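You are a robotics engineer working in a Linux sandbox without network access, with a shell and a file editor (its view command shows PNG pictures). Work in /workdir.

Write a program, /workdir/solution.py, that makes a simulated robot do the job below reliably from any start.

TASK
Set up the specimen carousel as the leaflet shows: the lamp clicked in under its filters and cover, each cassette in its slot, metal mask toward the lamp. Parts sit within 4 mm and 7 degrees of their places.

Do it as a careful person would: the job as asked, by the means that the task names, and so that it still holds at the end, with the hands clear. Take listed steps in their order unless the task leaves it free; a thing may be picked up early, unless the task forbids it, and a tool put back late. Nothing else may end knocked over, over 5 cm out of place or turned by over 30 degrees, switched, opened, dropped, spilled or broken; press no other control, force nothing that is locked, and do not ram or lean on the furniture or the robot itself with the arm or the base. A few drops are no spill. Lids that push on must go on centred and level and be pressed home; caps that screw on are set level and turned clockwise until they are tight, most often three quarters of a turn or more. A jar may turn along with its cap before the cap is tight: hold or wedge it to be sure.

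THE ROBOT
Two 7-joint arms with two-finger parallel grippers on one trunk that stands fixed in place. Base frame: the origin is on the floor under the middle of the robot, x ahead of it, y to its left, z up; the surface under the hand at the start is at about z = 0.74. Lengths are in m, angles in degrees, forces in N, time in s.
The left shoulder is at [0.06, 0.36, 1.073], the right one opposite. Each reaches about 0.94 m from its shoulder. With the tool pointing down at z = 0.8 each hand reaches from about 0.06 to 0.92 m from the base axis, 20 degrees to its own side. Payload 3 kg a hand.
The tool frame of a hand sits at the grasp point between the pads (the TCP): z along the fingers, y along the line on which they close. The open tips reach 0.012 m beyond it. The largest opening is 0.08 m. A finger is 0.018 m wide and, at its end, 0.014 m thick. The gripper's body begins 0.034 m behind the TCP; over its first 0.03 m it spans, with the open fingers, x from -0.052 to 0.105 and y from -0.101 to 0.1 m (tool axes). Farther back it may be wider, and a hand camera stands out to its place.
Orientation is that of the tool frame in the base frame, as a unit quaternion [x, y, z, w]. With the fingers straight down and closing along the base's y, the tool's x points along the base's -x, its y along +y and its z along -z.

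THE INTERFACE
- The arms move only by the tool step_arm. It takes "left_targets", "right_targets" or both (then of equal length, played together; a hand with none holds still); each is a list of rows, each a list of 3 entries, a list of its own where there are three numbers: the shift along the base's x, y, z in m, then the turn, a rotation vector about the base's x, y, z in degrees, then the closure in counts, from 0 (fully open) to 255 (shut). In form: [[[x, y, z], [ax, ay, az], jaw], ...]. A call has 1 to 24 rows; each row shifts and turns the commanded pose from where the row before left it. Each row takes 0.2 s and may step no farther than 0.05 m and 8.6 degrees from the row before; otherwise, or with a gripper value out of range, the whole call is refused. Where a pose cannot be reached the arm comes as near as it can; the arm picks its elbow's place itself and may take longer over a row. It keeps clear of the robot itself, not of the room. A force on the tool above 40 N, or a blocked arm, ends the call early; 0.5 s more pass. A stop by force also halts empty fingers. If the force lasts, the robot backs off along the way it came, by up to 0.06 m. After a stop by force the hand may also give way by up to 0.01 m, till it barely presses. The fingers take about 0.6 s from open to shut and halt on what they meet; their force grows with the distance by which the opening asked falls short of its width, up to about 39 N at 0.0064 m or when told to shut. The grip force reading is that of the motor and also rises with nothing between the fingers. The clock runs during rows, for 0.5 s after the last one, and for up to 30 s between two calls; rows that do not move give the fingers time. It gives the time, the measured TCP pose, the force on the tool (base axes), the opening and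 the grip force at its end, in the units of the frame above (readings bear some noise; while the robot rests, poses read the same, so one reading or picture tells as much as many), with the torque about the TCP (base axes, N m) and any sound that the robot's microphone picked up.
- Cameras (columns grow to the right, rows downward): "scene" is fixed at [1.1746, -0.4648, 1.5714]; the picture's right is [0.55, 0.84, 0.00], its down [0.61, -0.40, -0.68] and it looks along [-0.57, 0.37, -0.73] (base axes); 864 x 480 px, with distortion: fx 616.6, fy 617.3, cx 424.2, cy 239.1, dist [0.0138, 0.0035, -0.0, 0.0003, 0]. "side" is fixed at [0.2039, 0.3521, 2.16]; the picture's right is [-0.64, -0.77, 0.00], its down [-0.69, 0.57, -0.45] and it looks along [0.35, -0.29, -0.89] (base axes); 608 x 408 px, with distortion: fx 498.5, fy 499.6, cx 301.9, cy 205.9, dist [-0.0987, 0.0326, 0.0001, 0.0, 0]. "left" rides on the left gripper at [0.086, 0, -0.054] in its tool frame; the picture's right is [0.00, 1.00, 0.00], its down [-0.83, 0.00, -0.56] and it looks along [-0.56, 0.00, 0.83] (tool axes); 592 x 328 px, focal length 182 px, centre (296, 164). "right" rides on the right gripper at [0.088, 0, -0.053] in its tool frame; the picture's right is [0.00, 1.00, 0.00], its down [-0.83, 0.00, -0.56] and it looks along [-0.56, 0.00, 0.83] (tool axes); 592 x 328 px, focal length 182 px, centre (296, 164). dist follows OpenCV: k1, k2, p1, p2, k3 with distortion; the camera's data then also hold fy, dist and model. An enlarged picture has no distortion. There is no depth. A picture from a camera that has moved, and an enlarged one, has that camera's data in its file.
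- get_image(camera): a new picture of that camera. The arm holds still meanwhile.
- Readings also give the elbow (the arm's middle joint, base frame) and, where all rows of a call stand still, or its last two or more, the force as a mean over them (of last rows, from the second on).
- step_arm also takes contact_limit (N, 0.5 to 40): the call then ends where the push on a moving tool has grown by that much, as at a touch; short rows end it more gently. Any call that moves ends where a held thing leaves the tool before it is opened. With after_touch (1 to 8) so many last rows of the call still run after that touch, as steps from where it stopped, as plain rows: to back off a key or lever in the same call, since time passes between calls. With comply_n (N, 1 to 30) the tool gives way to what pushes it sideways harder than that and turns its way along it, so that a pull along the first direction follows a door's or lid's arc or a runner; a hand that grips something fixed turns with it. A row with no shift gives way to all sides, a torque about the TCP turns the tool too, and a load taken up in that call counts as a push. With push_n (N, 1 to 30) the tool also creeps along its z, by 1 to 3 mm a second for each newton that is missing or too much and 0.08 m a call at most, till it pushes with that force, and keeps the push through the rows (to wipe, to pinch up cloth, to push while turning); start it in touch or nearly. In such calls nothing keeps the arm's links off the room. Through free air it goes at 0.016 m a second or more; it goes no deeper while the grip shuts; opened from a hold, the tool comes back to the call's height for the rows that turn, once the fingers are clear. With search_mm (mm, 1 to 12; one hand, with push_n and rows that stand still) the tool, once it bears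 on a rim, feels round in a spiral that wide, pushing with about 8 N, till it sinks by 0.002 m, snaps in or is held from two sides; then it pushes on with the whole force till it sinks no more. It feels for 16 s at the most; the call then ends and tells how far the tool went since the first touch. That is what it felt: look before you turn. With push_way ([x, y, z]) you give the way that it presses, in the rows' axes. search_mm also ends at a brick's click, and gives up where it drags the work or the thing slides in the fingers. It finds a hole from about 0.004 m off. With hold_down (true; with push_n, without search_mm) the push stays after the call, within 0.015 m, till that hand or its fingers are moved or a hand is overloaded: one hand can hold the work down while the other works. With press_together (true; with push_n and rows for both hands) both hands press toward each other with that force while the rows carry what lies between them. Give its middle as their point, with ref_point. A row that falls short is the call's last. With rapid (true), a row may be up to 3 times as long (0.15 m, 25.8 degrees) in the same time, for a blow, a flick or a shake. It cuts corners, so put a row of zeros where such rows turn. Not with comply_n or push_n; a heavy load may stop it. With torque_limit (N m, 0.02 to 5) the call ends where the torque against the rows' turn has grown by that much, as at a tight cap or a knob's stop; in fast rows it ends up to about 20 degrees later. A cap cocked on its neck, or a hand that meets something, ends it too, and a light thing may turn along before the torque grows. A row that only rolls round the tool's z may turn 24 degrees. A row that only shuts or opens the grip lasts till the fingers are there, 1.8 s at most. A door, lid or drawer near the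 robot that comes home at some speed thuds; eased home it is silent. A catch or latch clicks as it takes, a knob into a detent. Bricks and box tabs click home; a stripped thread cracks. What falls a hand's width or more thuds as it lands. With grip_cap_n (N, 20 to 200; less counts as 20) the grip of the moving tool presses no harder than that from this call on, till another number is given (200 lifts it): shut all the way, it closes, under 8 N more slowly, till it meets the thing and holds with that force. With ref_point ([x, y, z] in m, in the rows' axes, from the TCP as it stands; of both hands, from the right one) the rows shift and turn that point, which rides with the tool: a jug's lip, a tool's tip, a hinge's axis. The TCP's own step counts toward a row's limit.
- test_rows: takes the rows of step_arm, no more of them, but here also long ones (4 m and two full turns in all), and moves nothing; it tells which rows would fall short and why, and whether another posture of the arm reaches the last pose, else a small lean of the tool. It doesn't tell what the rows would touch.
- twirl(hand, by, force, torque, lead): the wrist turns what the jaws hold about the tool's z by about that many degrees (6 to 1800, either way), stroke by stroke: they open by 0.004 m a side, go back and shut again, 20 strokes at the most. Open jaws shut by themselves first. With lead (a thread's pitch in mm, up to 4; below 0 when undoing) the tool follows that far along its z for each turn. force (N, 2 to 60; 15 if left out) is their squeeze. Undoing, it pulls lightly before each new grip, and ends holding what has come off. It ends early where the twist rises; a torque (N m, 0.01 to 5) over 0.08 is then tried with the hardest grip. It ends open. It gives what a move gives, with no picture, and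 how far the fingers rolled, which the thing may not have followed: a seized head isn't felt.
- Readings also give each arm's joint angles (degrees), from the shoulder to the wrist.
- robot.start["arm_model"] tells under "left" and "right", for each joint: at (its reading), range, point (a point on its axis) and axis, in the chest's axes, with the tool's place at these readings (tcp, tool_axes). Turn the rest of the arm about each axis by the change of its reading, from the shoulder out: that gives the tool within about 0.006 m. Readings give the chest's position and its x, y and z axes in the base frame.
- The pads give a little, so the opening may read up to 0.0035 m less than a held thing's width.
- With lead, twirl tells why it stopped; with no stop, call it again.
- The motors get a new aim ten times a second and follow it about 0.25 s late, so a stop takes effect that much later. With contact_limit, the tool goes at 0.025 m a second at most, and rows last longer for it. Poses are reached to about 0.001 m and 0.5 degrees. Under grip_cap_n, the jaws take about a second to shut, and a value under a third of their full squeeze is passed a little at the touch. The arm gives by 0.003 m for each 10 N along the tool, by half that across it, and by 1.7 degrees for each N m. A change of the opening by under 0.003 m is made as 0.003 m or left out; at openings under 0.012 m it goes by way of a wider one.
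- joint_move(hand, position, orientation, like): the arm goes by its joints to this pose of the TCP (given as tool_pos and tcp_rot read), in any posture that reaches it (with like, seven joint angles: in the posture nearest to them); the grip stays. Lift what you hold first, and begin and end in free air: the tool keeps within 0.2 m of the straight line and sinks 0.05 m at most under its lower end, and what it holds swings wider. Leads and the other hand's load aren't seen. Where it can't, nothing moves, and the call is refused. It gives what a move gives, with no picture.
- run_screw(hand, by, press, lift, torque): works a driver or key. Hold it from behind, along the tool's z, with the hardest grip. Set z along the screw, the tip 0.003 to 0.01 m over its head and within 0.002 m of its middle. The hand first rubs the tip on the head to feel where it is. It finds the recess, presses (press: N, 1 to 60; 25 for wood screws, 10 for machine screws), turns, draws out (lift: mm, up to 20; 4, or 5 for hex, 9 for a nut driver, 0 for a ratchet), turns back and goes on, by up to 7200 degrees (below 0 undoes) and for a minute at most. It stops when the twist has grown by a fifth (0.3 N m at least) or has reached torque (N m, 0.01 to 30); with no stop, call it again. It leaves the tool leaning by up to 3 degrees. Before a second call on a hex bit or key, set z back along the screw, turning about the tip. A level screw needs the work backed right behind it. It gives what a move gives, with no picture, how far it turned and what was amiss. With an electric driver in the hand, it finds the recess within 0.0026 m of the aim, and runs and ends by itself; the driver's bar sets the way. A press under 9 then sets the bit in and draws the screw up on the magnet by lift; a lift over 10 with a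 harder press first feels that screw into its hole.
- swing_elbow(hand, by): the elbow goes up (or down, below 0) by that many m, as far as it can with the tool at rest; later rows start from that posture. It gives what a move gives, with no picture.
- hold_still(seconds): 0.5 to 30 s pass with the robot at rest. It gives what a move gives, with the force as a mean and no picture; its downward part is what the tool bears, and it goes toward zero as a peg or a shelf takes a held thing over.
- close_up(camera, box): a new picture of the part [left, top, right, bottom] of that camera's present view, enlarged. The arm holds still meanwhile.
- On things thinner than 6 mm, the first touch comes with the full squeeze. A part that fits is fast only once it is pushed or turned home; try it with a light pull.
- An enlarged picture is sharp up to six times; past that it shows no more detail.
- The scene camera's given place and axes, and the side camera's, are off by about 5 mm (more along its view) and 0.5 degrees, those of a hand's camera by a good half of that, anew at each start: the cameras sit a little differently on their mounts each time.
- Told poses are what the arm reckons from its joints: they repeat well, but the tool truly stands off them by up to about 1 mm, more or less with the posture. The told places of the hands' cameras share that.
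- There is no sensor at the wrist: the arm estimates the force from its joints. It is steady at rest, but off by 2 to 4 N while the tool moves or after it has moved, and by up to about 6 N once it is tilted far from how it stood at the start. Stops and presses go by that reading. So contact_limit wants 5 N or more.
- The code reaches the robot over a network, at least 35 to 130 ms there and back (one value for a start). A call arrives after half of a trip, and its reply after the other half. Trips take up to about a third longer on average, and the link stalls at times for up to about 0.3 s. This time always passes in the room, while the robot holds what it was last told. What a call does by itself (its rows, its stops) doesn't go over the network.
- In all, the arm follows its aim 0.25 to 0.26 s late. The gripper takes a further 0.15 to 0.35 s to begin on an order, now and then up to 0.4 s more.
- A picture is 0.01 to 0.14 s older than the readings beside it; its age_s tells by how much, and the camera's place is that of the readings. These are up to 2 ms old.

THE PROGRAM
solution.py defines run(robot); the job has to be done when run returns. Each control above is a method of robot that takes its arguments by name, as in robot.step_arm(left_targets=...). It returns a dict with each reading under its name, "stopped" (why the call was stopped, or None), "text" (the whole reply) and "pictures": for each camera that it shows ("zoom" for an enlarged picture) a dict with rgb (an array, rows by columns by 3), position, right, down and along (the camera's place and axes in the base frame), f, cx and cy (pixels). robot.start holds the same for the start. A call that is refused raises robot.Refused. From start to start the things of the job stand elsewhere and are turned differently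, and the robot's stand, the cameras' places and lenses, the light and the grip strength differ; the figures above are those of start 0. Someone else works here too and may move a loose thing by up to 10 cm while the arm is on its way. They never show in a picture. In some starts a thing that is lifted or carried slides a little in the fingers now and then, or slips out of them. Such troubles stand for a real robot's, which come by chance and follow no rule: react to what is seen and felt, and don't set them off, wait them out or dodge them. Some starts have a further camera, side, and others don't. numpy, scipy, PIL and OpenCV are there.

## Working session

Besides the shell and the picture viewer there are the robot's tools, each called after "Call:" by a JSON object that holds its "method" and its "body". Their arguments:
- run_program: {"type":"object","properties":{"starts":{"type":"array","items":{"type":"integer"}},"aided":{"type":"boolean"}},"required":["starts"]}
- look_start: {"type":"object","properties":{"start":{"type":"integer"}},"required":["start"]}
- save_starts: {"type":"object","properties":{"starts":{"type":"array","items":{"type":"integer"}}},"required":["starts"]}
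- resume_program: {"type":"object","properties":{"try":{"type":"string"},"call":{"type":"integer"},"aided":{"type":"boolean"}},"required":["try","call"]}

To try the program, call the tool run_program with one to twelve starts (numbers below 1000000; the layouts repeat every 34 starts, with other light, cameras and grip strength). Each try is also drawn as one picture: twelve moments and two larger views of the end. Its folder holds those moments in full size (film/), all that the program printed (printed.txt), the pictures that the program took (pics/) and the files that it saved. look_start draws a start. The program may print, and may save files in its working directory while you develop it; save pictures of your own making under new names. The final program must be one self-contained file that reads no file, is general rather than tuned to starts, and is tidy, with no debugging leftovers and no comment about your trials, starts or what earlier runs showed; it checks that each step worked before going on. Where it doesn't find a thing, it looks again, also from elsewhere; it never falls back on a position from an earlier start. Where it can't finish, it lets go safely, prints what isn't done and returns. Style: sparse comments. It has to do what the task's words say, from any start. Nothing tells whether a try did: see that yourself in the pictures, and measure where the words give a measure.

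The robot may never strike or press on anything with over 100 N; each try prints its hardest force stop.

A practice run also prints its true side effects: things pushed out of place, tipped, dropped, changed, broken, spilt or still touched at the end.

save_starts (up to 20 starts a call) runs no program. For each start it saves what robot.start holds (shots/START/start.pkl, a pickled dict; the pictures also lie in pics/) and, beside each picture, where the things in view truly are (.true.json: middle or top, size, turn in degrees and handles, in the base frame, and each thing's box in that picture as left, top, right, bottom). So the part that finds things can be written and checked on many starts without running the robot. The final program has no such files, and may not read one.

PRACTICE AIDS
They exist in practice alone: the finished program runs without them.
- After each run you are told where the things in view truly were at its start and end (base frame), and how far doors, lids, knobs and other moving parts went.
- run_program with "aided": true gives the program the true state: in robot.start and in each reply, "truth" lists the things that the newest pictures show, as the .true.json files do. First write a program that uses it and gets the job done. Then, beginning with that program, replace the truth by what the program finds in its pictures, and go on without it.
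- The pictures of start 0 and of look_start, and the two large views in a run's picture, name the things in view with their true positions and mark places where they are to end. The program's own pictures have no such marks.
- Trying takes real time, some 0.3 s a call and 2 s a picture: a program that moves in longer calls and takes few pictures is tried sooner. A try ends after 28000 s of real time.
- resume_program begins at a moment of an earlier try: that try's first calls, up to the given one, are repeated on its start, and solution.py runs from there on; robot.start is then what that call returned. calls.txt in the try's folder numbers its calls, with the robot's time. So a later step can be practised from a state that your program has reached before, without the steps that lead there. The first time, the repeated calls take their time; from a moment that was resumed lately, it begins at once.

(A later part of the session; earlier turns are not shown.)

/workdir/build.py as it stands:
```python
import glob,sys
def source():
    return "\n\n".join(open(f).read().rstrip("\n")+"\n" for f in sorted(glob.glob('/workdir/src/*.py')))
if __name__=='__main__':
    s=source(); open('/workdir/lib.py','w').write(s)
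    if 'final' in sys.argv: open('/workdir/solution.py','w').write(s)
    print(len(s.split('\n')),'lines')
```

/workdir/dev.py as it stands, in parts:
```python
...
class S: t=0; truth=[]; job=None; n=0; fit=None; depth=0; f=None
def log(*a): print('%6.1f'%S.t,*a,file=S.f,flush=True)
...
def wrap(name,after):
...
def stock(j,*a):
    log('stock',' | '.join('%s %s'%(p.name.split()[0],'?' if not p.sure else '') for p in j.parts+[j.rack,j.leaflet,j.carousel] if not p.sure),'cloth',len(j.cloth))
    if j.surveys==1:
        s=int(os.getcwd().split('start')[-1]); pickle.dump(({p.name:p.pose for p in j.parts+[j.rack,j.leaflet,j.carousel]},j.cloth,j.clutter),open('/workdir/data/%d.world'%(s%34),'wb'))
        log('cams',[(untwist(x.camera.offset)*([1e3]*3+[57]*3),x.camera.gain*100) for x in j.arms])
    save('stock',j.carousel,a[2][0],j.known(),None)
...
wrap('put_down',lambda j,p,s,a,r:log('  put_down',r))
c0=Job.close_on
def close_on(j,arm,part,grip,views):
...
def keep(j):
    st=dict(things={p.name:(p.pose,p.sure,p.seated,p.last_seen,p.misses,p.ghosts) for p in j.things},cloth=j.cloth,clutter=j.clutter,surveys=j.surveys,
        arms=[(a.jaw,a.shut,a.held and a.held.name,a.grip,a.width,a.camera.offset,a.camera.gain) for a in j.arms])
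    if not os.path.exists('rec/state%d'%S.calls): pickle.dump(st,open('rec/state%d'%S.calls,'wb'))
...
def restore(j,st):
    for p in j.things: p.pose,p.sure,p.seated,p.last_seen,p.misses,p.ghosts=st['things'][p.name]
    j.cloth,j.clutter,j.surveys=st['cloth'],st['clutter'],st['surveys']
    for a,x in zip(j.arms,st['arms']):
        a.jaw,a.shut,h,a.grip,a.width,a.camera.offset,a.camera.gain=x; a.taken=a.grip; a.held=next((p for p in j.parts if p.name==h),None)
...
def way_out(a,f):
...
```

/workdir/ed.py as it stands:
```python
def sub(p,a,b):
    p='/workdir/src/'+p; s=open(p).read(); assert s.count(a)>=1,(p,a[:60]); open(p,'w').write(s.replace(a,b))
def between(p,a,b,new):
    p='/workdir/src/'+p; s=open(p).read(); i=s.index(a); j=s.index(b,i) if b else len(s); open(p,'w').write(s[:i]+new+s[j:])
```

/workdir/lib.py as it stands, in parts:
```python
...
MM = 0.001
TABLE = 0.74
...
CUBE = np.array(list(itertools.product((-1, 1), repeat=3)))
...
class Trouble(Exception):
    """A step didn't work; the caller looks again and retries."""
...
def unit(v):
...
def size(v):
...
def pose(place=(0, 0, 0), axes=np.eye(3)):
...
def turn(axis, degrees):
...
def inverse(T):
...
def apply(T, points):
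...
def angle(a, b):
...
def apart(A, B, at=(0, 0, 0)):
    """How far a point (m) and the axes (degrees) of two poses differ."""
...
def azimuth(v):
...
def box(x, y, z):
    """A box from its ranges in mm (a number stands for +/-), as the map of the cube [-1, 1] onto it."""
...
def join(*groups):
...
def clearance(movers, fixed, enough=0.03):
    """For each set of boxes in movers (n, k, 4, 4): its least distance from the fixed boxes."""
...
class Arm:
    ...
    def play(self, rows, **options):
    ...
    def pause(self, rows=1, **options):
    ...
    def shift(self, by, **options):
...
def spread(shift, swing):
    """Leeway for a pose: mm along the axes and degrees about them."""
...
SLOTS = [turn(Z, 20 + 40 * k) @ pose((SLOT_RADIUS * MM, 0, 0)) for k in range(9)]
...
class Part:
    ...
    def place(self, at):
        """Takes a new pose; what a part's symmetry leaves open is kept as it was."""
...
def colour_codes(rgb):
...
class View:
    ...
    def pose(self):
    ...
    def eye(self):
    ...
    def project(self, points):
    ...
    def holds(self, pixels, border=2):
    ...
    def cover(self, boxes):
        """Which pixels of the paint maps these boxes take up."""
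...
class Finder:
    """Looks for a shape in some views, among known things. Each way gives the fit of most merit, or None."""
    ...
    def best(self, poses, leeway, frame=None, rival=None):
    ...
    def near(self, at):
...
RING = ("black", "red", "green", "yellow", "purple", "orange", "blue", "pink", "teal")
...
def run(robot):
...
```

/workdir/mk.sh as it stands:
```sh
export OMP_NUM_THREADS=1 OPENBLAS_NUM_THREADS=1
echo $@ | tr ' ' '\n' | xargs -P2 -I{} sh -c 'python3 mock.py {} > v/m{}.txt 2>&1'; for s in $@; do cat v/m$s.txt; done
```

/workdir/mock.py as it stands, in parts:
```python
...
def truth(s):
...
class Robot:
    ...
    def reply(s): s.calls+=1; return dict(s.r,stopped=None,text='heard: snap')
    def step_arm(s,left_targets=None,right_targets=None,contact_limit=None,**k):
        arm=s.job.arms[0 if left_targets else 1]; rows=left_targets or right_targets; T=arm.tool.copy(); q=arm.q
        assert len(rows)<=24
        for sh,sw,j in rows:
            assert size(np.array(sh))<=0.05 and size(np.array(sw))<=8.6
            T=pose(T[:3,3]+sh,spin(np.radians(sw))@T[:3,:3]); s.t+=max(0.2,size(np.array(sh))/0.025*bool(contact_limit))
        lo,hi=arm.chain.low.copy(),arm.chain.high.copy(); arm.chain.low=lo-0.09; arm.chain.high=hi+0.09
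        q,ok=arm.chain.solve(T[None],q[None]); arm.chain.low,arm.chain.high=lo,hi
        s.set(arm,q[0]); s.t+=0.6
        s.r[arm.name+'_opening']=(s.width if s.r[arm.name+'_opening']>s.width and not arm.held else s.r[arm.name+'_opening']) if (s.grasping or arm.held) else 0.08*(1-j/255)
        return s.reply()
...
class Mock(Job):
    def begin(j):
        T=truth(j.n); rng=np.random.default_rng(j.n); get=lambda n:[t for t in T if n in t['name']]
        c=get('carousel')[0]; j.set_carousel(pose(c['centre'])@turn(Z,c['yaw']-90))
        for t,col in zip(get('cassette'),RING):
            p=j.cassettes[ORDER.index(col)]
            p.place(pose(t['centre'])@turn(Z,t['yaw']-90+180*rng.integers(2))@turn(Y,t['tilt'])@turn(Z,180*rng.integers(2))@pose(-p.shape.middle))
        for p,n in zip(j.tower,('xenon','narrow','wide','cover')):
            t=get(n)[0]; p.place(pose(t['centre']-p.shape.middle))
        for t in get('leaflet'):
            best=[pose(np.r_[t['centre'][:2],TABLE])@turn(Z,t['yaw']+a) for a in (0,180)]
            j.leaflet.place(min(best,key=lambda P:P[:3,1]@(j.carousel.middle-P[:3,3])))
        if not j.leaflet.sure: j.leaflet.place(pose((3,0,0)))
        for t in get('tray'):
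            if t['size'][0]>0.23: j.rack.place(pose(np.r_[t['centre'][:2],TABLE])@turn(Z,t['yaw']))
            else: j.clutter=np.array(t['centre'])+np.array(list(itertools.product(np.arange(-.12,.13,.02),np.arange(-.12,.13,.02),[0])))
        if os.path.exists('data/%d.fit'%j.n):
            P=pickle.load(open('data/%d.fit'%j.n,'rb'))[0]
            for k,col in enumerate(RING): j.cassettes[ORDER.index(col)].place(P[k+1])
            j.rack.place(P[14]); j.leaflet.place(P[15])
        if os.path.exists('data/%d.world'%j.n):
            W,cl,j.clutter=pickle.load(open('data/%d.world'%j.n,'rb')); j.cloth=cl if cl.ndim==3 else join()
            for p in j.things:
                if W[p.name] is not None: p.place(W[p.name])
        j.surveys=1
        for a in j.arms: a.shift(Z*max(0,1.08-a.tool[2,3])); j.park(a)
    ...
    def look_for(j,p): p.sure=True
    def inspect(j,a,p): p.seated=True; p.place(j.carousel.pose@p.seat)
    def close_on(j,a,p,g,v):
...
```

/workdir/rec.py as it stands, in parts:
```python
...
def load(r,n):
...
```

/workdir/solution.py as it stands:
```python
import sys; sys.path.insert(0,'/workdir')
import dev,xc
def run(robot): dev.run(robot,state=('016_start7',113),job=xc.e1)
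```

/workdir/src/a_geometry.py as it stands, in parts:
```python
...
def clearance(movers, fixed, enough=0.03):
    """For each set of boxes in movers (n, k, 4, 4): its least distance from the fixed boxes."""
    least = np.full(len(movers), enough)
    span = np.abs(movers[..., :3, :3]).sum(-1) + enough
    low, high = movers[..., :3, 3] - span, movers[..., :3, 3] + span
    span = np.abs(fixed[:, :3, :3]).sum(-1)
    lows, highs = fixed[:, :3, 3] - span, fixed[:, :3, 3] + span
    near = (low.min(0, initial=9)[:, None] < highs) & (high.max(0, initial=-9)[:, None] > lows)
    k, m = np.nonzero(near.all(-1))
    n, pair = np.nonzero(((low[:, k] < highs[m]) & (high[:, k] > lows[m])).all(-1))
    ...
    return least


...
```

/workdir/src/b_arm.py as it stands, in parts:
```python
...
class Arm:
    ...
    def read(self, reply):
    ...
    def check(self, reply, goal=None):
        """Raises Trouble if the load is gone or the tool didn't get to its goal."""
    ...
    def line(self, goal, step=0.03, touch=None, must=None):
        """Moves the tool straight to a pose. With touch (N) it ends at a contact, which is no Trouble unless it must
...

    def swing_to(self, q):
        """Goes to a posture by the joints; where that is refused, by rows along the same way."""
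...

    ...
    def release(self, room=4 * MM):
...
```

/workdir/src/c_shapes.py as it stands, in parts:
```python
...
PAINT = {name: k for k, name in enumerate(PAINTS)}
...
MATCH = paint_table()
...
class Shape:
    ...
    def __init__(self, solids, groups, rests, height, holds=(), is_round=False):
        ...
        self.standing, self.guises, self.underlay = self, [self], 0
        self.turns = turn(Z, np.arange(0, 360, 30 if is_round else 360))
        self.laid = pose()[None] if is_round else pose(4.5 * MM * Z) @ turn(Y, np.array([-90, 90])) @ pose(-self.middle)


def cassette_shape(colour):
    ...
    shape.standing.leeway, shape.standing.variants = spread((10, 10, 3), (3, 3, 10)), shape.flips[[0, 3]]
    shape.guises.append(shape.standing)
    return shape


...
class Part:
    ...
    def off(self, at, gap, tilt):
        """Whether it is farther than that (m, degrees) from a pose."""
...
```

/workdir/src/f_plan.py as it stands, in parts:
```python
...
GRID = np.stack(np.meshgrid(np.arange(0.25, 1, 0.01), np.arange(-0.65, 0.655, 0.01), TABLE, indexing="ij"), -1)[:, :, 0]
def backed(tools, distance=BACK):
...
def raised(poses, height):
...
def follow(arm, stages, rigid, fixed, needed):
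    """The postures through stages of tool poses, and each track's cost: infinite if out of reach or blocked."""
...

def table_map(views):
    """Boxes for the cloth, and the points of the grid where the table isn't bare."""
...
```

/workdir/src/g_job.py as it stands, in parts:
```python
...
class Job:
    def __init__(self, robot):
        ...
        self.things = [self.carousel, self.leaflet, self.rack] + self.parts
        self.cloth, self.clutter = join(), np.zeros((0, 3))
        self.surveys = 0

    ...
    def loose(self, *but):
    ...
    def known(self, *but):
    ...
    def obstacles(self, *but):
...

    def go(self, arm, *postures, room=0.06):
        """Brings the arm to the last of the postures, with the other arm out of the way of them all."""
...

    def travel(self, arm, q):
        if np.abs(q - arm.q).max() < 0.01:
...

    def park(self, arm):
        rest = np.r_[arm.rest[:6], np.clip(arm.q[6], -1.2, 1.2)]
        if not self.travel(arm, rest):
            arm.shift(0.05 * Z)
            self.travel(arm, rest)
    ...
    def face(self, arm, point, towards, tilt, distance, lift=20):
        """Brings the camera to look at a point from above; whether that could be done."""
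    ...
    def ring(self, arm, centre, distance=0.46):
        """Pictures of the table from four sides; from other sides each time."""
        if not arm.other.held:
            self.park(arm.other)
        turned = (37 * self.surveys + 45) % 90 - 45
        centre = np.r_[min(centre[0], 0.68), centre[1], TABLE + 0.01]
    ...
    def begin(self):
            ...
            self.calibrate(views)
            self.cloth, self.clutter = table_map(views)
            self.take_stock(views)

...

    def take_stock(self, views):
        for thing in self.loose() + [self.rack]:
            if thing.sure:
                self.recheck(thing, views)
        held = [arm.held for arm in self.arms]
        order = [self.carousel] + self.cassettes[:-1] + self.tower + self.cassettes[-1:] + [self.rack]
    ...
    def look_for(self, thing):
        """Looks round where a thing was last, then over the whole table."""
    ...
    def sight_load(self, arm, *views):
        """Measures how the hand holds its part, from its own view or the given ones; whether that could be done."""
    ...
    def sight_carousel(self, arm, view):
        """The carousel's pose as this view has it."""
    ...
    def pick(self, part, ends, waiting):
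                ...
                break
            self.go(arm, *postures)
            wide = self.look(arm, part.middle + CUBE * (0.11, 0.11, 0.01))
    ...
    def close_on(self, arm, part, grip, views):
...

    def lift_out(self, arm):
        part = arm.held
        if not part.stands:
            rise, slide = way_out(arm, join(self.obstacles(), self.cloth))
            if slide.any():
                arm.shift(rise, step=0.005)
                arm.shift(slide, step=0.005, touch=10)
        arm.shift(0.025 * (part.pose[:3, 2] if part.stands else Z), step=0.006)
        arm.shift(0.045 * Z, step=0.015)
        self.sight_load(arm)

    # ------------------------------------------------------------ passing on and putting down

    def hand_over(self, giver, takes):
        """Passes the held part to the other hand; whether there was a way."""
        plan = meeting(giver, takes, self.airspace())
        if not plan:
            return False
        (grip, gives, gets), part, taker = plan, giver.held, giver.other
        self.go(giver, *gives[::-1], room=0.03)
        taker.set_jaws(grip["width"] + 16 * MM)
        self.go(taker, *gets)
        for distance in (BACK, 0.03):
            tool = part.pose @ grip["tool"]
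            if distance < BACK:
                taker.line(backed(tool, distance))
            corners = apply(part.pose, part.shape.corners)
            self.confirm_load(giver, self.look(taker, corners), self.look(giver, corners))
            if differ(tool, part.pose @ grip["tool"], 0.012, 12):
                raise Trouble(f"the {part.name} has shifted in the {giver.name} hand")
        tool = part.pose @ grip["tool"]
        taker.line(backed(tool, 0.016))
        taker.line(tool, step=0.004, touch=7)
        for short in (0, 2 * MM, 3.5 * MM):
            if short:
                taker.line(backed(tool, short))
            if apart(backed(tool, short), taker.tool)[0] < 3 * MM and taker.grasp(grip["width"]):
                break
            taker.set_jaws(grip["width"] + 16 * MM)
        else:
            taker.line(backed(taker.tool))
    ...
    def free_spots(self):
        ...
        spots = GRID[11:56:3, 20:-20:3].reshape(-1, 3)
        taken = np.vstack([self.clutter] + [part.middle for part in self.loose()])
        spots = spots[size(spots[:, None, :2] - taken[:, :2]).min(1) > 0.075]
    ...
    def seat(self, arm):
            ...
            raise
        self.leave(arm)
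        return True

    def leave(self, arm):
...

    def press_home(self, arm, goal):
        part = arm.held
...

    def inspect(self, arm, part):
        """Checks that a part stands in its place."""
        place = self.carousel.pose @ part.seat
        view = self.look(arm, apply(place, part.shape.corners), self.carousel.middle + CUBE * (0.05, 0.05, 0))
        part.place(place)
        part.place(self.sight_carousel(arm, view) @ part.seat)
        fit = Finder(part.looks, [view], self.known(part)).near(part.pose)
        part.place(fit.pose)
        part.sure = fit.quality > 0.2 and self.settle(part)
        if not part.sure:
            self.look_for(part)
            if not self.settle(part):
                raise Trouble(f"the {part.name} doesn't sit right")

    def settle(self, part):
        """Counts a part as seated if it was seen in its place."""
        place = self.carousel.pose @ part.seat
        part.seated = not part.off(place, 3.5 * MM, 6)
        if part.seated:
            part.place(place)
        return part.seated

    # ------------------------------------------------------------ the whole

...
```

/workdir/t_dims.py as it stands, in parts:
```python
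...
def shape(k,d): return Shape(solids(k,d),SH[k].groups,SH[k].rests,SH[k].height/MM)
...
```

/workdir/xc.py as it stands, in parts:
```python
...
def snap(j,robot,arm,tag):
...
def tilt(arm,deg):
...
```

View /workdir/v/x7.png

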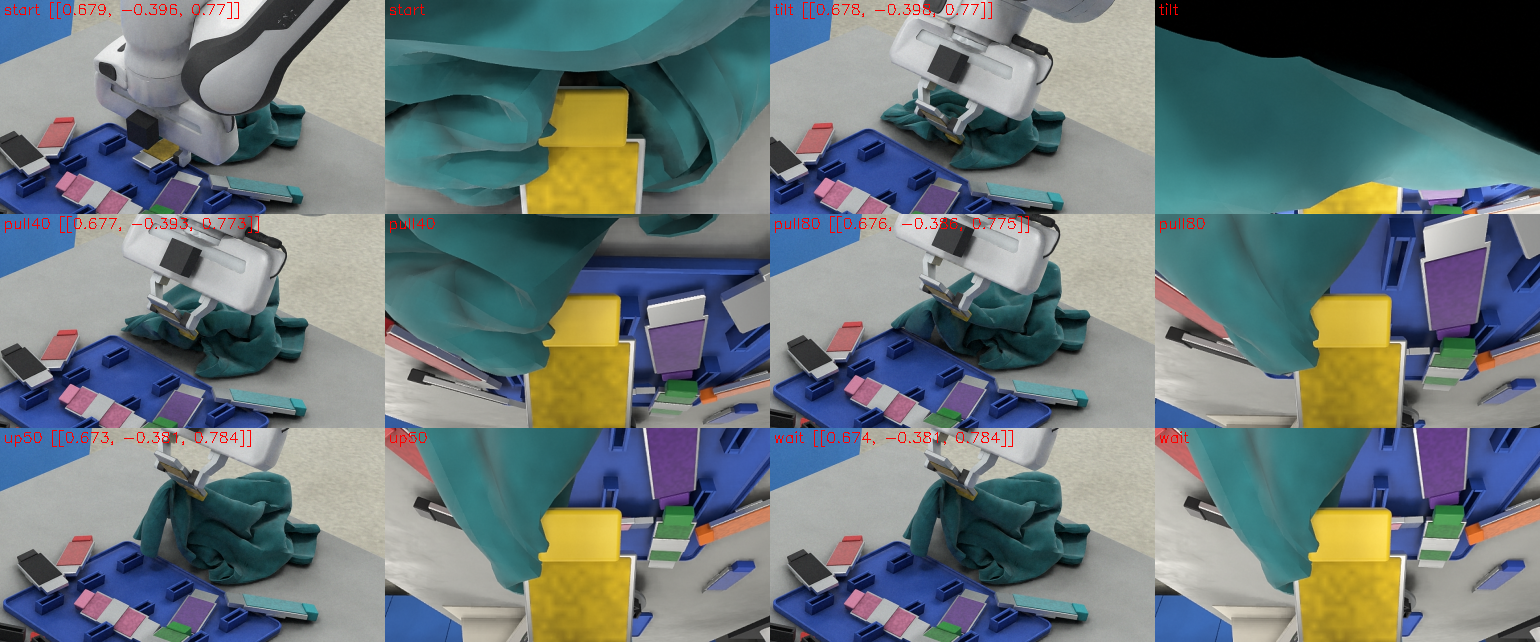

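```bash
cd /workdir && cat >> xc.py <<'E'
def shake(arm,v,w=(0,0,0),n=4):
    v,w=np.array(v,float),np.array(w,float); z=[[0,0,0],[0,0,0],arm.jaw]
    rows=[[(s*v).tolist(),(s*w).tolist(),arm.jaw] for s in (1,-1)]*n
    r=arm.play(rows,rapid=True); log(r['stopped'])
def e2(j,robot):
    arm=[a for a in j.arms if a.held][0]; p=arm.held; arm.pause()
    arm.shift(0.02*Z); arm.shift(-0.04*p.pose[:3,2]+0.05*Z,step=0.02); snap(j,robot,arm,'lift')
    y,z=p.pose[:3,1],p.pose[:3,2]
    shake(arm,0.06*Z); snap(j,robot,arm,'z60')
    shake(arm,-0.08*z); snap(j,robot,arm,'axis80')
    shake(arm,0.08*y); snap(j,robot,arm,'side80')
    shake(arm,0*Z,25*Z); snap(j,robot,arm,'yaw25')
    shake(arm,0.14*Z,n=3); snap(j,robot,arm,'z140')
E
sed -i 's/xc.e1/xc.e2/' solution.py
```

```text
(no output)
```

Call:
{"method": "resume_program", "body": {"try": "016_start7", "call": 113, "aided": true}}

```text
start 7: the program ran to its end; ended at 150 s after 20 calls; force stops 0; side effects: lc yellow is still touched; picture: runs/018_start7/film.png
truly, at the start (base frame, m): specimen carousel middle [0.638, 0.089, 0.769], turned 12.0 degrees; panel cassette middle [0.772, -0.121, 0.759], turned 71.0 degrees; swatch cassette middle [0.776, -0.187, 0.754], turned 32.0 degrees; swatch cassette middle [0.562, -0.103, 0.764], turned -173.0 degrees; swatch cassette middle [0.662, -0.278, 0.757], turned 1.0 degrees; swatch cassette middle [0.59, -0.206, 0.751], turned -160.0 degrees; swatch cassette middle [0.483, -0.137, 0.752], turned 119.0 degrees; swatch cassette middle [0.669, -0.241, 0.76], turned -9.0 degrees; swatch cassette middle [0.643, -0.124, 0.757], turned -84.0 degrees; swatch cassette middle [0.538, -0.294, 0.754], turned -46.0 degrees; narrow filter middle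 [0.669, 0.345, 0.792], turned -111.0 degrees; wide filter middle [0.535, 0.386, 0.801], turned -87.0 degrees; lamp cover middle [0.716, 0.265, 0.759], turned 38.0 degrees; xenon lamp middle [0.639, 0.392, 0.791], turned -87.0 degrees; teal t-shirt middle [0.679, -0.396, 0.771], its own corners (two of the hem, then the upper outer ends) [[0.69, -0.428, 0.749], [0.697, -0.402, 0.741], [0.764, -0.337, 0.741], [0.579, -0.423, 0.742]], the middle of its top edge [0.661, -0.352, 0.742], 22% lying open; parts tray middle [0.635, -0.16, 0.75], turned -90.0 degrees
truly, at the end (base frame, m): specimen carousel middle [0.638, 0.089, 0.769], turned 12.0 degrees; panel cassette middle [0.772, -0.121, 0.759], turned 71.0 degrees; swatch cassette middle [0.776, -0.186, 0.754], turned 32.0 degrees; swatch cassette middle [0.562, -0.103, 0.764], turned -173.0 degrees; swatch cassette middle [0.662, -0.241, 0.824], turned 1.0 degrees; swatch cassette middle [0.59, -0.206, 0.751], turned -160.0 degrees; swatch cassette middle [0.483, -0.137, 0.752], turned 119.0 degrees; swatch cassette middle [0.42, 0.031, 0.746], turned 0.0 degrees; swatch cassette middle [0.643, -0.124, 0.756], turned -84.0 degrees; swatch cassette middle [0.538, -0.294, 0.754], turned -46.0 degrees; narrow filter middle [0.669, 0.345, 0.792], turned -111.0 degrees; wide filter middle [0.535, 0.386, 0.801], turned -87.0 degrees; lamp cover middle [0.716, 0.265, 0.759], turned 38.0 degrees; xenon lamp middle [0.639, 0.392, 0.791], turned -87.0 degrees; parts tray middle [0.635, -0.16, 0.75], turned -90.0 degrees; teal t-shirt middle [0.675, -0.367, 0.767], its own corners (two of the hem, then the upper outer ends) [[0.694, -0.426, 0.746], [0.698, -0.4, 0.741], [0.692, -0.218, 0.755], [0.569, -0.388, 0.742]], the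 middle of its top edge [0.654, -0.287, 0.752], 27% lying open
```

View /workdir/v/x7.png

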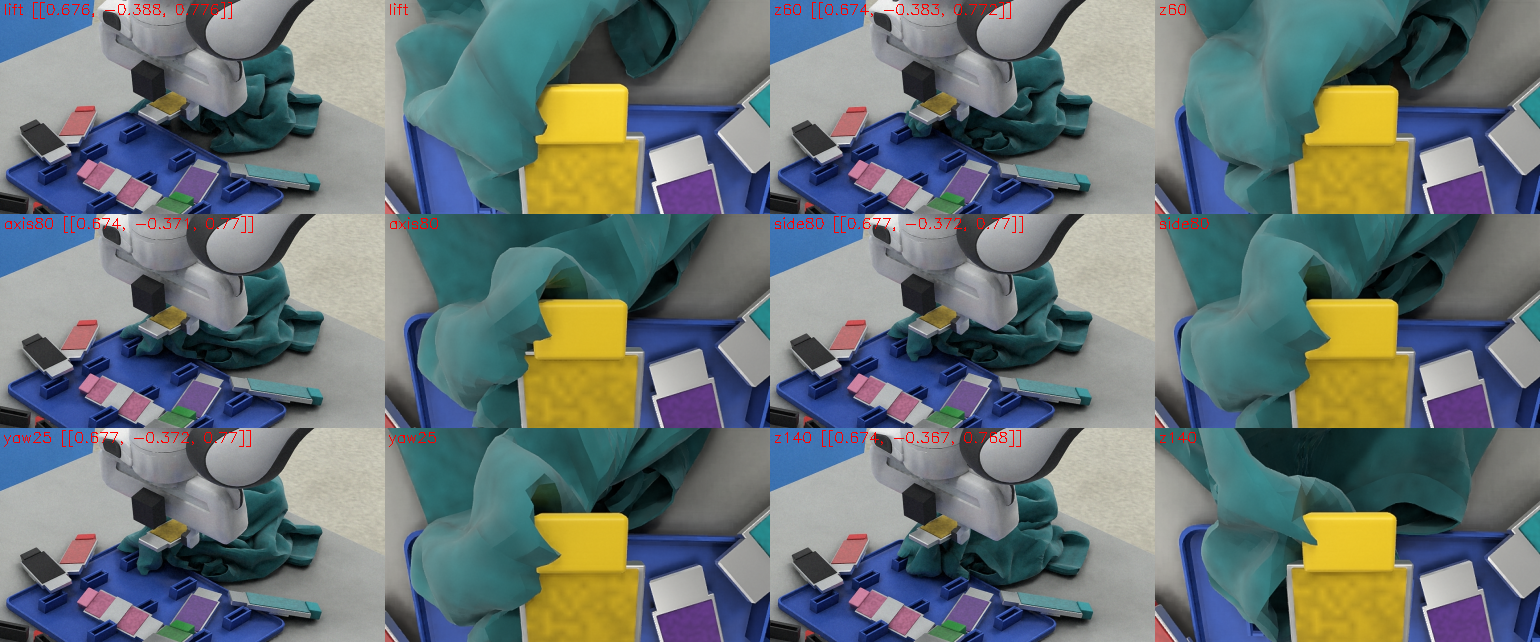

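```bash
cd /workdir && cat >> xc.py <<'E'
def strokes(arm,h,n):
    k=int(np.ceil(h/0.149)); rows=([[[0,0,h/k],[0,0,0],arm.jaw]]*k+[[[0,0,-h/k],[0,0,0],arm.jaw]]*k)*n
    r=arm.play(rows,rapid=True); log(r['stopped'],r['time'])
def e3(j,robot):
    arm=[a for a in j.arms if a.held][0]; p=arm.held; arm.pause()
    arm.shift(0.04*Z); tilt(arm,40); snap(j,robot,arm,'lift')
    strokes(arm,0.148,12); snap(j,robot,arm,'148x12')
    strokes(arm,0.148,12); snap(j,robot,arm,'148x12')
    strokes(arm,0.22,6); snap(j,robot,arm,'220x6')
    strokes(arm,0.296,6); snap(j,robot,arm,'296x6')
    arm.shift(0.1*Z); snap(j,robot,arm,'up')
E
sed -i 's/xc.e2/xc.e3/' solution.py
```

```text
(no output)
```

Call:
{"method": "resume_program", "body": {"try": "016_start7", "call": 113, "aided": true}}

```text
start 7: the program ran to its end; ended at 165 s after 20 calls; force stops 0; side effects: lc yellow is still touched; picture: runs/019_start7/film.png
truly, at the start (base frame, m): specimen carousel middle [0.638, 0.089, 0.769], turned 12.0 degrees; panel cassette middle [0.772, -0.121, 0.759], turned 71.0 degrees; swatch cassette middle [0.776, -0.187, 0.754], turned 32.0 degrees; swatch cassette middle [0.562, -0.103, 0.764], turned -173.0 degrees; swatch cassette middle [0.662, -0.278, 0.757], turned 1.0 degrees; swatch cassette middle [0.59, -0.206, 0.751], turned -160.0 degrees; swatch cassette middle [0.483, -0.137, 0.752], turned 119.0 degrees; swatch cassette middle [0.669, -0.241, 0.76], turned -9.0 degrees; swatch cassette middle [0.643, -0.124, 0.757], turned -84.0 degrees; swatch cassette middle [0.538, -0.294, 0.754], turned -46.0 degrees; narrow filter middle [0.669, 0.345, 0.792], turned -111.0 degrees; wide filter middle [0.535, 0.386, 0.801], turned -87.0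 degrees; lamp cover middle [0.716, 0.265, 0.759], turned 38.0 degrees; xenon lamp middle [0.639, 0.392, 0.791], turned -87.0 degrees; teal t-shirt middle [0.679, -0.396, 0.771], its own corners (two of the hem, then the upper outer ends) [[0.69, -0.428, 0.749], [0.697, -0.402, 0.741], [0.764, -0.337, 0.741], [0.579, -0.423, 0.742]], the middle of its top edge [0.661, -0.352, 0.742], 22% lying open; parts tray middle [0.635, -0.16, 0.75], turned -90.0 degrees
truly, at the end (base frame, m): specimen carousel middle [0.638, 0.089, 0.769], turned 12.0 degrees; panel cassette middle [0.772, -0.121, 0.759], turned 71.0 degrees; swatch cassette middle [0.776, -0.186, 0.754], turned 32.0 degrees; swatch cassette middle [0.562, -0.103, 0.764], turned -173.0 degrees; swatch cassette middle [0.663, -0.29, 0.933], turned 1.0 degrees; swatch cassette middle [0.59, -0.206, 0.751], turned -160.0 degrees; swatch cassette middle [0.483, -0.137, 0.752], turned 119.0 degrees; swatch cassette middle [0.42, 0.031, 0.746], turned 0.0 degrees; swatch cassette middle [0.643, -0.124, 0.756], turned -84.0 degrees; swatch cassette middle [0.538, -0.294, 0.754], turned -46.0 degrees; narrow filter middle [0.669, 0.345, 0.792], turned -111.0 degrees; wide filter middle [0.535, 0.386, 0.801], turned -87.0 degrees; lamp cover middle [0.716, 0.265, 0.759], turned 38.0 degrees; xenon lamp middle [0.639, 0.392, 0.791], turned -87.0 degrees; teal t-shirt middle [0.678, -0.381, 0.763], its own corners (two of the hem, then the upper outer ends) [[0.706, -0.427, 0.744], [0.71, -0.396, 0.741], [0.723, -0.309, 0.752], [0.569, -0.375, 0.741]], the middle of its top edge [0.687, -0.279, 0.755], 25% lying open; parts tray middle [0.635, -0.16, 0.75], turned -90.0 degrees
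```

View /workdir/v/x7.png

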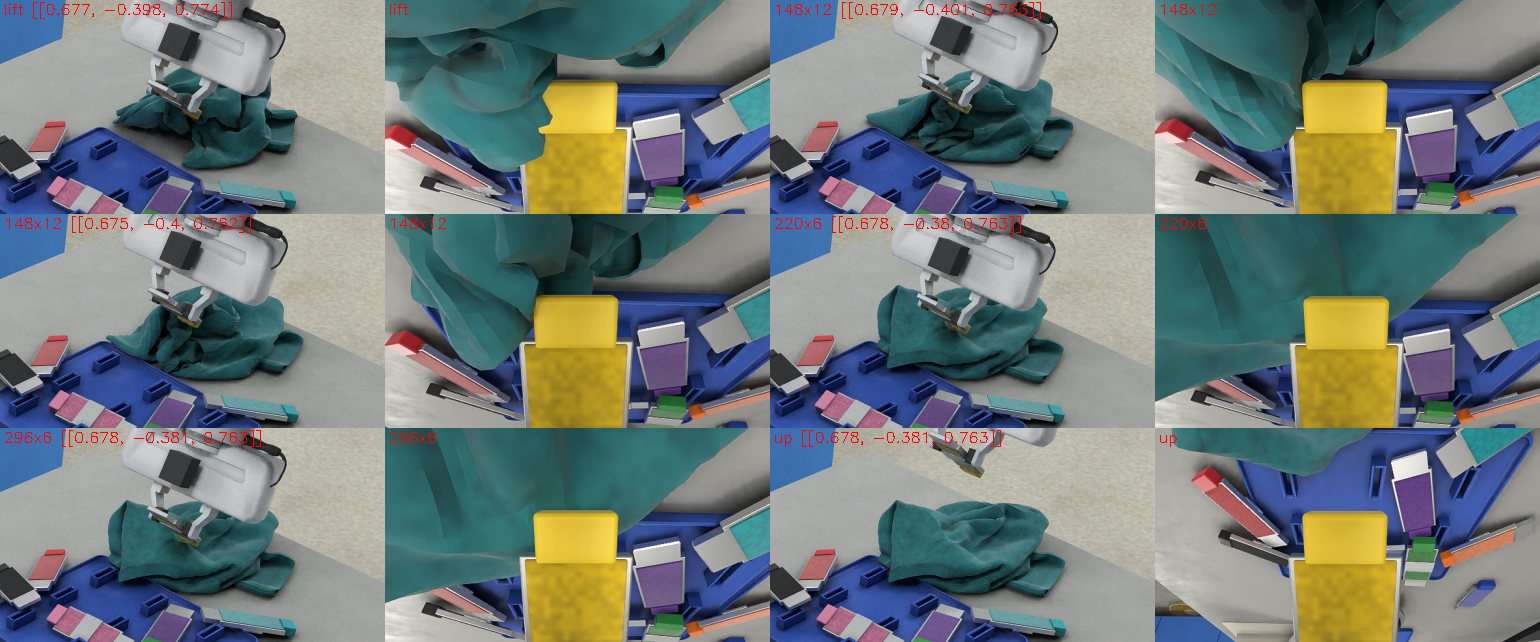

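```bash
cd /workdir
cat > t_insp.py <<'E'
import sys,glob
from rec import *
rows=[]
for r in sys.argv[1:]:
    for f in sorted(glob.glob('runs/%s/rec/*inspect*.pkl'%r)):
        d=load(r,f); p=d['part']
        if 'cassette' not in p.name or len(d['V'])>1: continue
        C=[k for k in d['K'] if k.name=='carousel'][0].pose; place=C@SLOTS[RING.index(p.name.split()[0])]@pose(34*MM*Z)@turn(Z,180)
        t=min([t for t in d['truth'] if 'cassette' in t['name']],key=lambda t:size(t['centre']-p.middle))
        F=Finder(p.looks,d['V'],d['K']); a=F.near(place)
        b=F.best([place@turn(Y,x) for x in(-4,0,4)],spread(0.5,(1,3,1)),place@pose(8*MM*Z))
        lean=lambda P:np.degrees(np.arcsin((inverse(place)@P)[0,2]))
        rows.append((t['tilt'],lean(a.pose),a.quality,lean(b.pose),b.quality,apart(b.pose,place,p.shape.middle)[0]*1e3))
rows=np.array(rows)
for t in np.unique(rows[:,0]):
    k=rows[rows[:,0]==t]; print(t,len(k),'near',np.percentile(k[:,1],[0,50,100]),'pivot',np.percentile(k[:,3],[0,10,50,90,100]),'q',k[:,2].min().round(2),k[:,4].min().round(2),'mm',np.percentile(k[:,5],[0,50,100]))
E
python3 t_insp.py 015_start{0,1,2,3,4,6,7,8,9,10,23}
```

```text
0.0 65 near [-0.11  0.28  0.68] pivot [-0.22  0.01  0.23  0.43  0.61] q 0.31 0.3 mm [0.1  0.38 0.72]
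2.0 3 near [2.28 2.42 2.51] pivot [2.24 2.27 2.41 2.46 2.48] q 0.43 0.43 mm [1.73 2.   2.03]
3.0 4 near [2.09 2.84 3.89] pivot [2.77 2.8  2.97 3.59 3.82] q 0.4 0.42 mm [2.27 2.39 2.79]
4.0 8 near [3.13 4.26 4.31] pivot [3.58 3.65 4.01 4.16 4.37] q 0.39 0.37 mm [3.11 3.33 3.62]
```

```bash
cd /workdir && python3 - <<'E'
from ed import *
sub('c_shapes.py','''    shape.guises.append(shape.standing)
''','''    shape.guises.append(shape.standing)
    shape.turns = turn(Y, np.array([-0.8]))  # set in leaning out a little, as the mask tips it inward
''')
sub('c_shapes.py','''        self.turns = turn(Z, np.arange(0, 360, 30 if is_round else 360))''','''        self.turns = turn(Z, np.arange(0, 360, 30))''')
between('g_job.py','''        self.leave(arm)
        return True
''','''    def press_home''','''        self.leave(arm, turned)
        return True

    def leave(self, arm, turned):
        """Lets go of a part on its seat, and sets it upright again if it comes to lean."""
        part, found = arm.held, arm.held.shape.grips
        grip = found[np.abs(found["tool"] @ arm.grip - np.eye(4)).sum((1, 2)).argmin()]
        for again in (True, True, False):
            place = self.carousel.pose @ part.seat
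            goal = place @ turned @ inverse(arm.grip)
            if size((goal - arm.tool)[:2, 3]) > 0.7 * MM and part in self.cassettes:
                arm.line(raised(goal, (arm.tool - goal)[2, 3]), step=0.002, touch=8)
            arm.release()
            arm.line(backed(arm.tool, 0.02), step=0.007)
            arm.shift(0.04 * Z)
            view = self.inspect(arm, part)
            if not (again and part in self.cassettes and part.sure and part.off(place, 2.7 * MM, 3.5)
                    and not part.off(place, 5 * MM, 7)):
                break
            self.close_on(arm, part, grip, [view])
        if not part.sure or not self.settle(part):
            self.look_for(part)
            if not self.settle(part):
                raise Trouble(f"the {part.name} doesn't sit right")

''')
between('g_job.py','''    def inspect''','''    # ------------------------------------------------------------ the whole''','''    def inspect(self, arm, part):
        """Measures how a part stands on its seat; gives the view."""
        place = self.carousel.pose @ part.seat
        view = self.look(arm, apply(place, part.shape.corners), self.carousel.middle + CUBE * (0.05, 0.05, 0))
        part.place(place)
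        part.place(self.sight_carousel(arm, view) @ part.seat)
        fit = Finder(part.looks, [view], self.known(part)).near(part.pose)
        part.place(fit.pose)
        part.sure = fit.quality > 0.2
        return view

    def settle(self, part):
        """Counts a part as seated if it was seen in its place."""
        place = self.carousel.pose @ part.seat
        part.seated = part.sure = not part.off(place, 3.8 * MM, 6)
        if part.seated:
            part.place(place)
        return part.seated

''')
sub('g_job.py','''            if not self.settle(part):
                raise Trouble(f"the {part.name} doesn't sit right")
''','''            if not self.settle(part):
                part.sure = True
                raise Trouble(f"the {part.name} doesn't sit right")
''')
# cloth
between('g_job.py','''    def lift_out''','''    # ------------------------------------------------------------ passing''','''    def lift_out(self, arm):
        part, lay = arm.held, arm.held.pose
        if not part.stands:
            rise, slide = way_out(arm, join(self.obstacles(), self.cloth))
            if slide.any():
                arm.shift(rise, step=0.005)
                arm.shift(slide, step=0.005, touch=10)
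        arm.shift(0.025 * (part.pose[:3, 2] if part.stands else Z), step=0.006)
        arm.shift(0.045 * Z, step=0.015)
        if self.by_cloth(lay @ part.shape.boxes, 0.012):
            self.untangle(arm, lay)
        self.sight_load(arm)

    def by_cloth(self, boxes, gap):
        return clearance(raised(boxes, 0.015)[None], self.cloth, 1)[0] < gap

    def trails_cloth(self, arm):
        """Whether the other hand, looking from the side, sees cloth hang from the held part."""
        below = apply(arm.held.pose, arm.held.shape.corners)
        below[:, 2] = below[:, 2].min() - 0.025
        towards = azimuth(below[0] - (0.45, -0.15 * arm.side, 0))
        if not any(self.face(arm.other, below.mean(0), towards + by, 75, distance, 34)
                   for distance in (0.45, 0.6) for by in (0, 25, -25)):
            return False
        view = self.look(arm.other, below.mean(0) + CUBE * (0.1, 0.1, 0.05))
        across = below.mean(0) + np.arange(-0.08, 0.08, MM)[:, None] * view.pose[:3, 0]
        return (MATCH[PAINT["teal"], colour_codes(view.colours(view.project(across)[None]))] > 0.5).sum() > 8

    def untangle(self, arm, lay):
        """Cloth can catch on a part that lay in it. It is shaken off over its own place, the caught end down."""
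        part, low, before = arm.held, None, arm.tool
        heap = np.average(self.cloth[:, :3, 3], 0, self.cloth[:, 1, 1])
        near, far = sorted([0 * Z, part.shape.height * Z], key=lambda end: size(apply(lay, end) - heap))
        arm.shift(0.08 * Z)
        for stroke in (0.148, 0.148, 0.22, 0.22, 0.22, 0.29, 0.29):
            if not self.trails_cloth(arm):
                break
            if low is None:
                end, way = apply(part.pose, near), unit(part.pose[:3, :3] @ (near - far))
                spot = apply(lay, near) + 0.045 * unit(heap - apply(lay, near))
                spot[2] = TABLE + 0.08
                tools = pose(spot) @ turn(unit(np.cross(Z, way)), np.arange(45, -1, -15)) @ pose(-end) @ arm.tool
                _, cost = follow(arm, [tools, raised(tools, 0.15)], join(), self.obstacles(), MM)
                low = tools[np.isfinite(cost).argmax()] if np.isfinite(cost).any() else before
                for other in self.loose():
                    other.sure = other.sure and not self.by_cloth(other.boxes, 0.03)
            arm.line(low)
            arm.shake(stroke)
            arm.line(raised(low, 0.1))

''')
sub('b_arm.py','''    def swing_to''','''    def shake(self, stroke):
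        count = int(np.ceil(stroke / 0.149))
        rows = [[[0, 0, way * stroke / count], [0, 0, 0], self.jaw] for way in [1] * count + [-1] * count]
        self.check(self.play(rows * (12 // count), rapid=True))

    def swing_to''')
between('f_plan.py','''def table_map''',None,'''def table_colours(views):
    """For each point of the grid: the shares of teal and of grey, or NaN where no view shows it."""
    points = GRID.reshape(-1, 3)
    found, seen = np.zeros((2, len(points))), np.zeros(len(points))
    for view in views:
        pixels = view.project(points)
        shown = view.holds(pixels) & (angle(view.eye - points, Z) < 55)
        u, v = np.int32(pixels[shown] * view.shrink).T
        shown[shown] = ~view.cover(view.blockers)[v, u]
        found += MATCH[[[PAINT["teal"]], [PAINT["metal"]]], colour_codes(view.colours(pixels[None]))] * shown
        seen += shown
    return (found / np.where(seen, seen, np.nan)).reshape(2, *GRID.shape[:2])


def cloth_boxes(teal):
    strips = []
    for row, covered in zip(GRID / MM, cv2.morphologyEx(np.uint8(teal > 0.4), cv2.MORPH_OPEN, np.ones((5, 5)))):
        for first, after in np.flatnonzero(np.diff(np.r_[0, covered, 0])).reshape(-1, 2):
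            strips.append(pose(row[0] * (MM, 0, MM)) @ box(5, (row[first, 1] - 5, row[after - 1, 1] + 5), (14, 40)))
    return join(*strips)
''')
sub('g_job.py','''        self.cloth, self.clutter = join(), np.zeros((0, 3))
''','''        self.cloth, self.ground = join(), np.zeros((2, *GRID.shape[:2]))
''')
sub('g_job.py','''            self.cloth, self.clutter = table_map(views)
''','')
sub('g_job.py','''    def take_stock(self, views):
''','''    def take_stock(self, views):
        colours = table_colours(views)
        self.ground = np.where(np.isnan(colours), self.ground, colours)
        self.cloth = cloth_boxes(self.ground[0])
''')
sub('g_job.py','''np.vstack([self.clutter] + [part''','''np.vstack([GRID[self.ground[1] <= 0.5]] + [part''')
E
python3 - <<'E'
import re
s=open('/workdir/dev.py').read()
s=s.replace("j.clutter","j.ground").replace("clutter=","ground=").replace("st['clutter']","st.get('ground',j.ground)")
s=s.replace("c0=Job.close_on","""def trail(j,p,s,a,r):
    log('    trails_cloth',r)
    if S.view is not None: cv2.imwrite('rec/trail%d_%s.png'%(S.calls,r),S.view.rgb[...,::-1])
wrap('trails_cloth',trail)
l0=Job.look
def look(j,*a): S.view=l0(j,*a); return S.view
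Job.look=look
c0=Job.close_on""")
open('/workdir/dev.py','w').write(s)
s=open('/workdir/st.py').read().replace("j.clutter","j.ground").replace("st['clutter']","st.get('ground',j.ground+1)"); open('/workdir/st.py','w').write(s)
s=open('/workdir/mock.py').read()
s=s.replace("""else: j.clutter=np.array(t['centre'])+np.array(list(itertools.product(np.arange(-.12,.13,.02),np.arange(-.12,.13,.02),[0])))""","""else: j.ground[1][np.abs(GRID-t['centre']).max(-1)<0.13]=0""")
s=s.replace("T=truth(j.n);","j.ground[1]=1; T=truth(j.n);").replace("W,cl,j.clutter=pickle.load(open('data/%d.world'%j.n,'rb'));","W,cl,gr=pickle.load(open('data/%d.world'%j.n,'rb')); j.ground=gr if gr.ndim==3 else np.array([j.ground[0],1.0*~np.isin(GRID.round(3)@[1000,1,0],gr.round(3)@[1000,1,0])]);")
s=s.replace("def inspect(j,a,p): p.seated=True; p.place(j.carousel.pose@p.seat)","def inspect(j,a,p): p.place(j.carousel.pose@p.seat)\n    def trails_cloth(j,a): j.log[-1]+='~'; return False")
s=s.replace("contact_limit=None,**k","contact_limit=None,rapid=False,**k")
open('/workdir/mock.py','w').write(s)
E
python3 build.py; sh mk.sh 2 7; cat > solution.py <<'E'
import sys; sys.path.insert(0,'/workdir')
import dev
def run(robot): dev.run(robot)
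E
```

```text
2011 lines
2 sim 619 cpu 47 calls 367 jm 78 lamp:R~. narrow:R~. wide:R~. cover:R~. green:L~>. red:R3.6~>. black:R~>. orange:L~>. purple:R~x_ purple:L~>. yellow:L~>. teal:L3.4~>. pink:L3.3~>. blue:L~>. [The carousel is set up.]
7 sim 659 cpu 31 calls 397 jm 80 pink:R4.3~_ lamp:L~. narrow:L~. wide:L~. cover:L~. green:L~>. black:R~_ red:R~>. black:R~>. orange:R~>. purple:R~>. blue:R~_ yellow:R~>. teal:R~>. pink:L~>. blue:L~>. [The carousel is set up.]
```

```bash
cd /workdir && python3 - <<'E'
from ed import *
sub('a_geometry.py','least = np.full(len(movers), enough)','least = np.full(len(movers), enough, float)')
between('g_job.py','''    def go(self''','''    def travel''','''    def go(self, arm, q):
        """Brings the arm to a posture, with the other arm out of the way unless that holds something."""
        if not arm.other.held:
            self.park(arm.other)
        if not self.travel(arm, q):
            arm.shift(0.05 * Z)
            if not self.travel(arm, q):
                raise Trouble(f"no clear way for the {arm.name} arm")

''')
sub('g_job.py','''        if not self.travel(arm, rest):
            arm.shift''','''        if np.abs(rest - arm.q).max() > 0.1 and not self.travel(arm, rest):
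            arm.shift''')
sub('g_job.py','self.go(arm, *postures)','self.go(arm, postures[-1])')
sub('g_job.py','self.go(giver, *gives[::-1], room=0.03)','self.go(giver, gives[0])')
sub('g_job.py','self.go(taker, *gets)','self.go(taker, gets[-1])')
sub('g_job.py','''        if not arm.other.held:
            self.park(arm.other)
        turned = (37''','''        turned = (37''')
sub('g_job.py','self.cloth, 1)[0] < gap','self.cloth, 0.05)[0] < gap')
E
grep -n "clearance(" src/*.py | grep -E ", [0-9]\)" ; python3 build.py; sh mk.sh 2 7
```

```text
src/e_vision.py:123:        poses = poses[clearance(pose(apply(poses, shape.middle[None])) @ box(1, 1, 1), known) > -0.012]
src/f_plan.py:79:    room = clearance(pose(path.reshape(-1, 1, 3)) @ load, fixed, MM).reshape(len(path), -1) / MM
2008 lines
2 sim 609 cpu 40 calls 359 jm 83 lamp:R. narrow:R. wide:R. cover:R. green:L>. red:R3.6>. black:R>. orange:L>. purple:Rx_ purple:L>. yellow:L~>. teal:L3.4>. pink:L3.3>. blue:L>. [The carousel is set up.]
7 sim 650 cpu 27 calls 392 jm 89 pink:R4.3_ lamp:L. narrow:L. wide:L. cover:L. green:L>. black:R_ red:R>. black:L>. orange:R>. purple:R>. blue:R_ yellow:R~>. teal:R>. pink:L>. blue:L>. [The carousel is set up.]
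```

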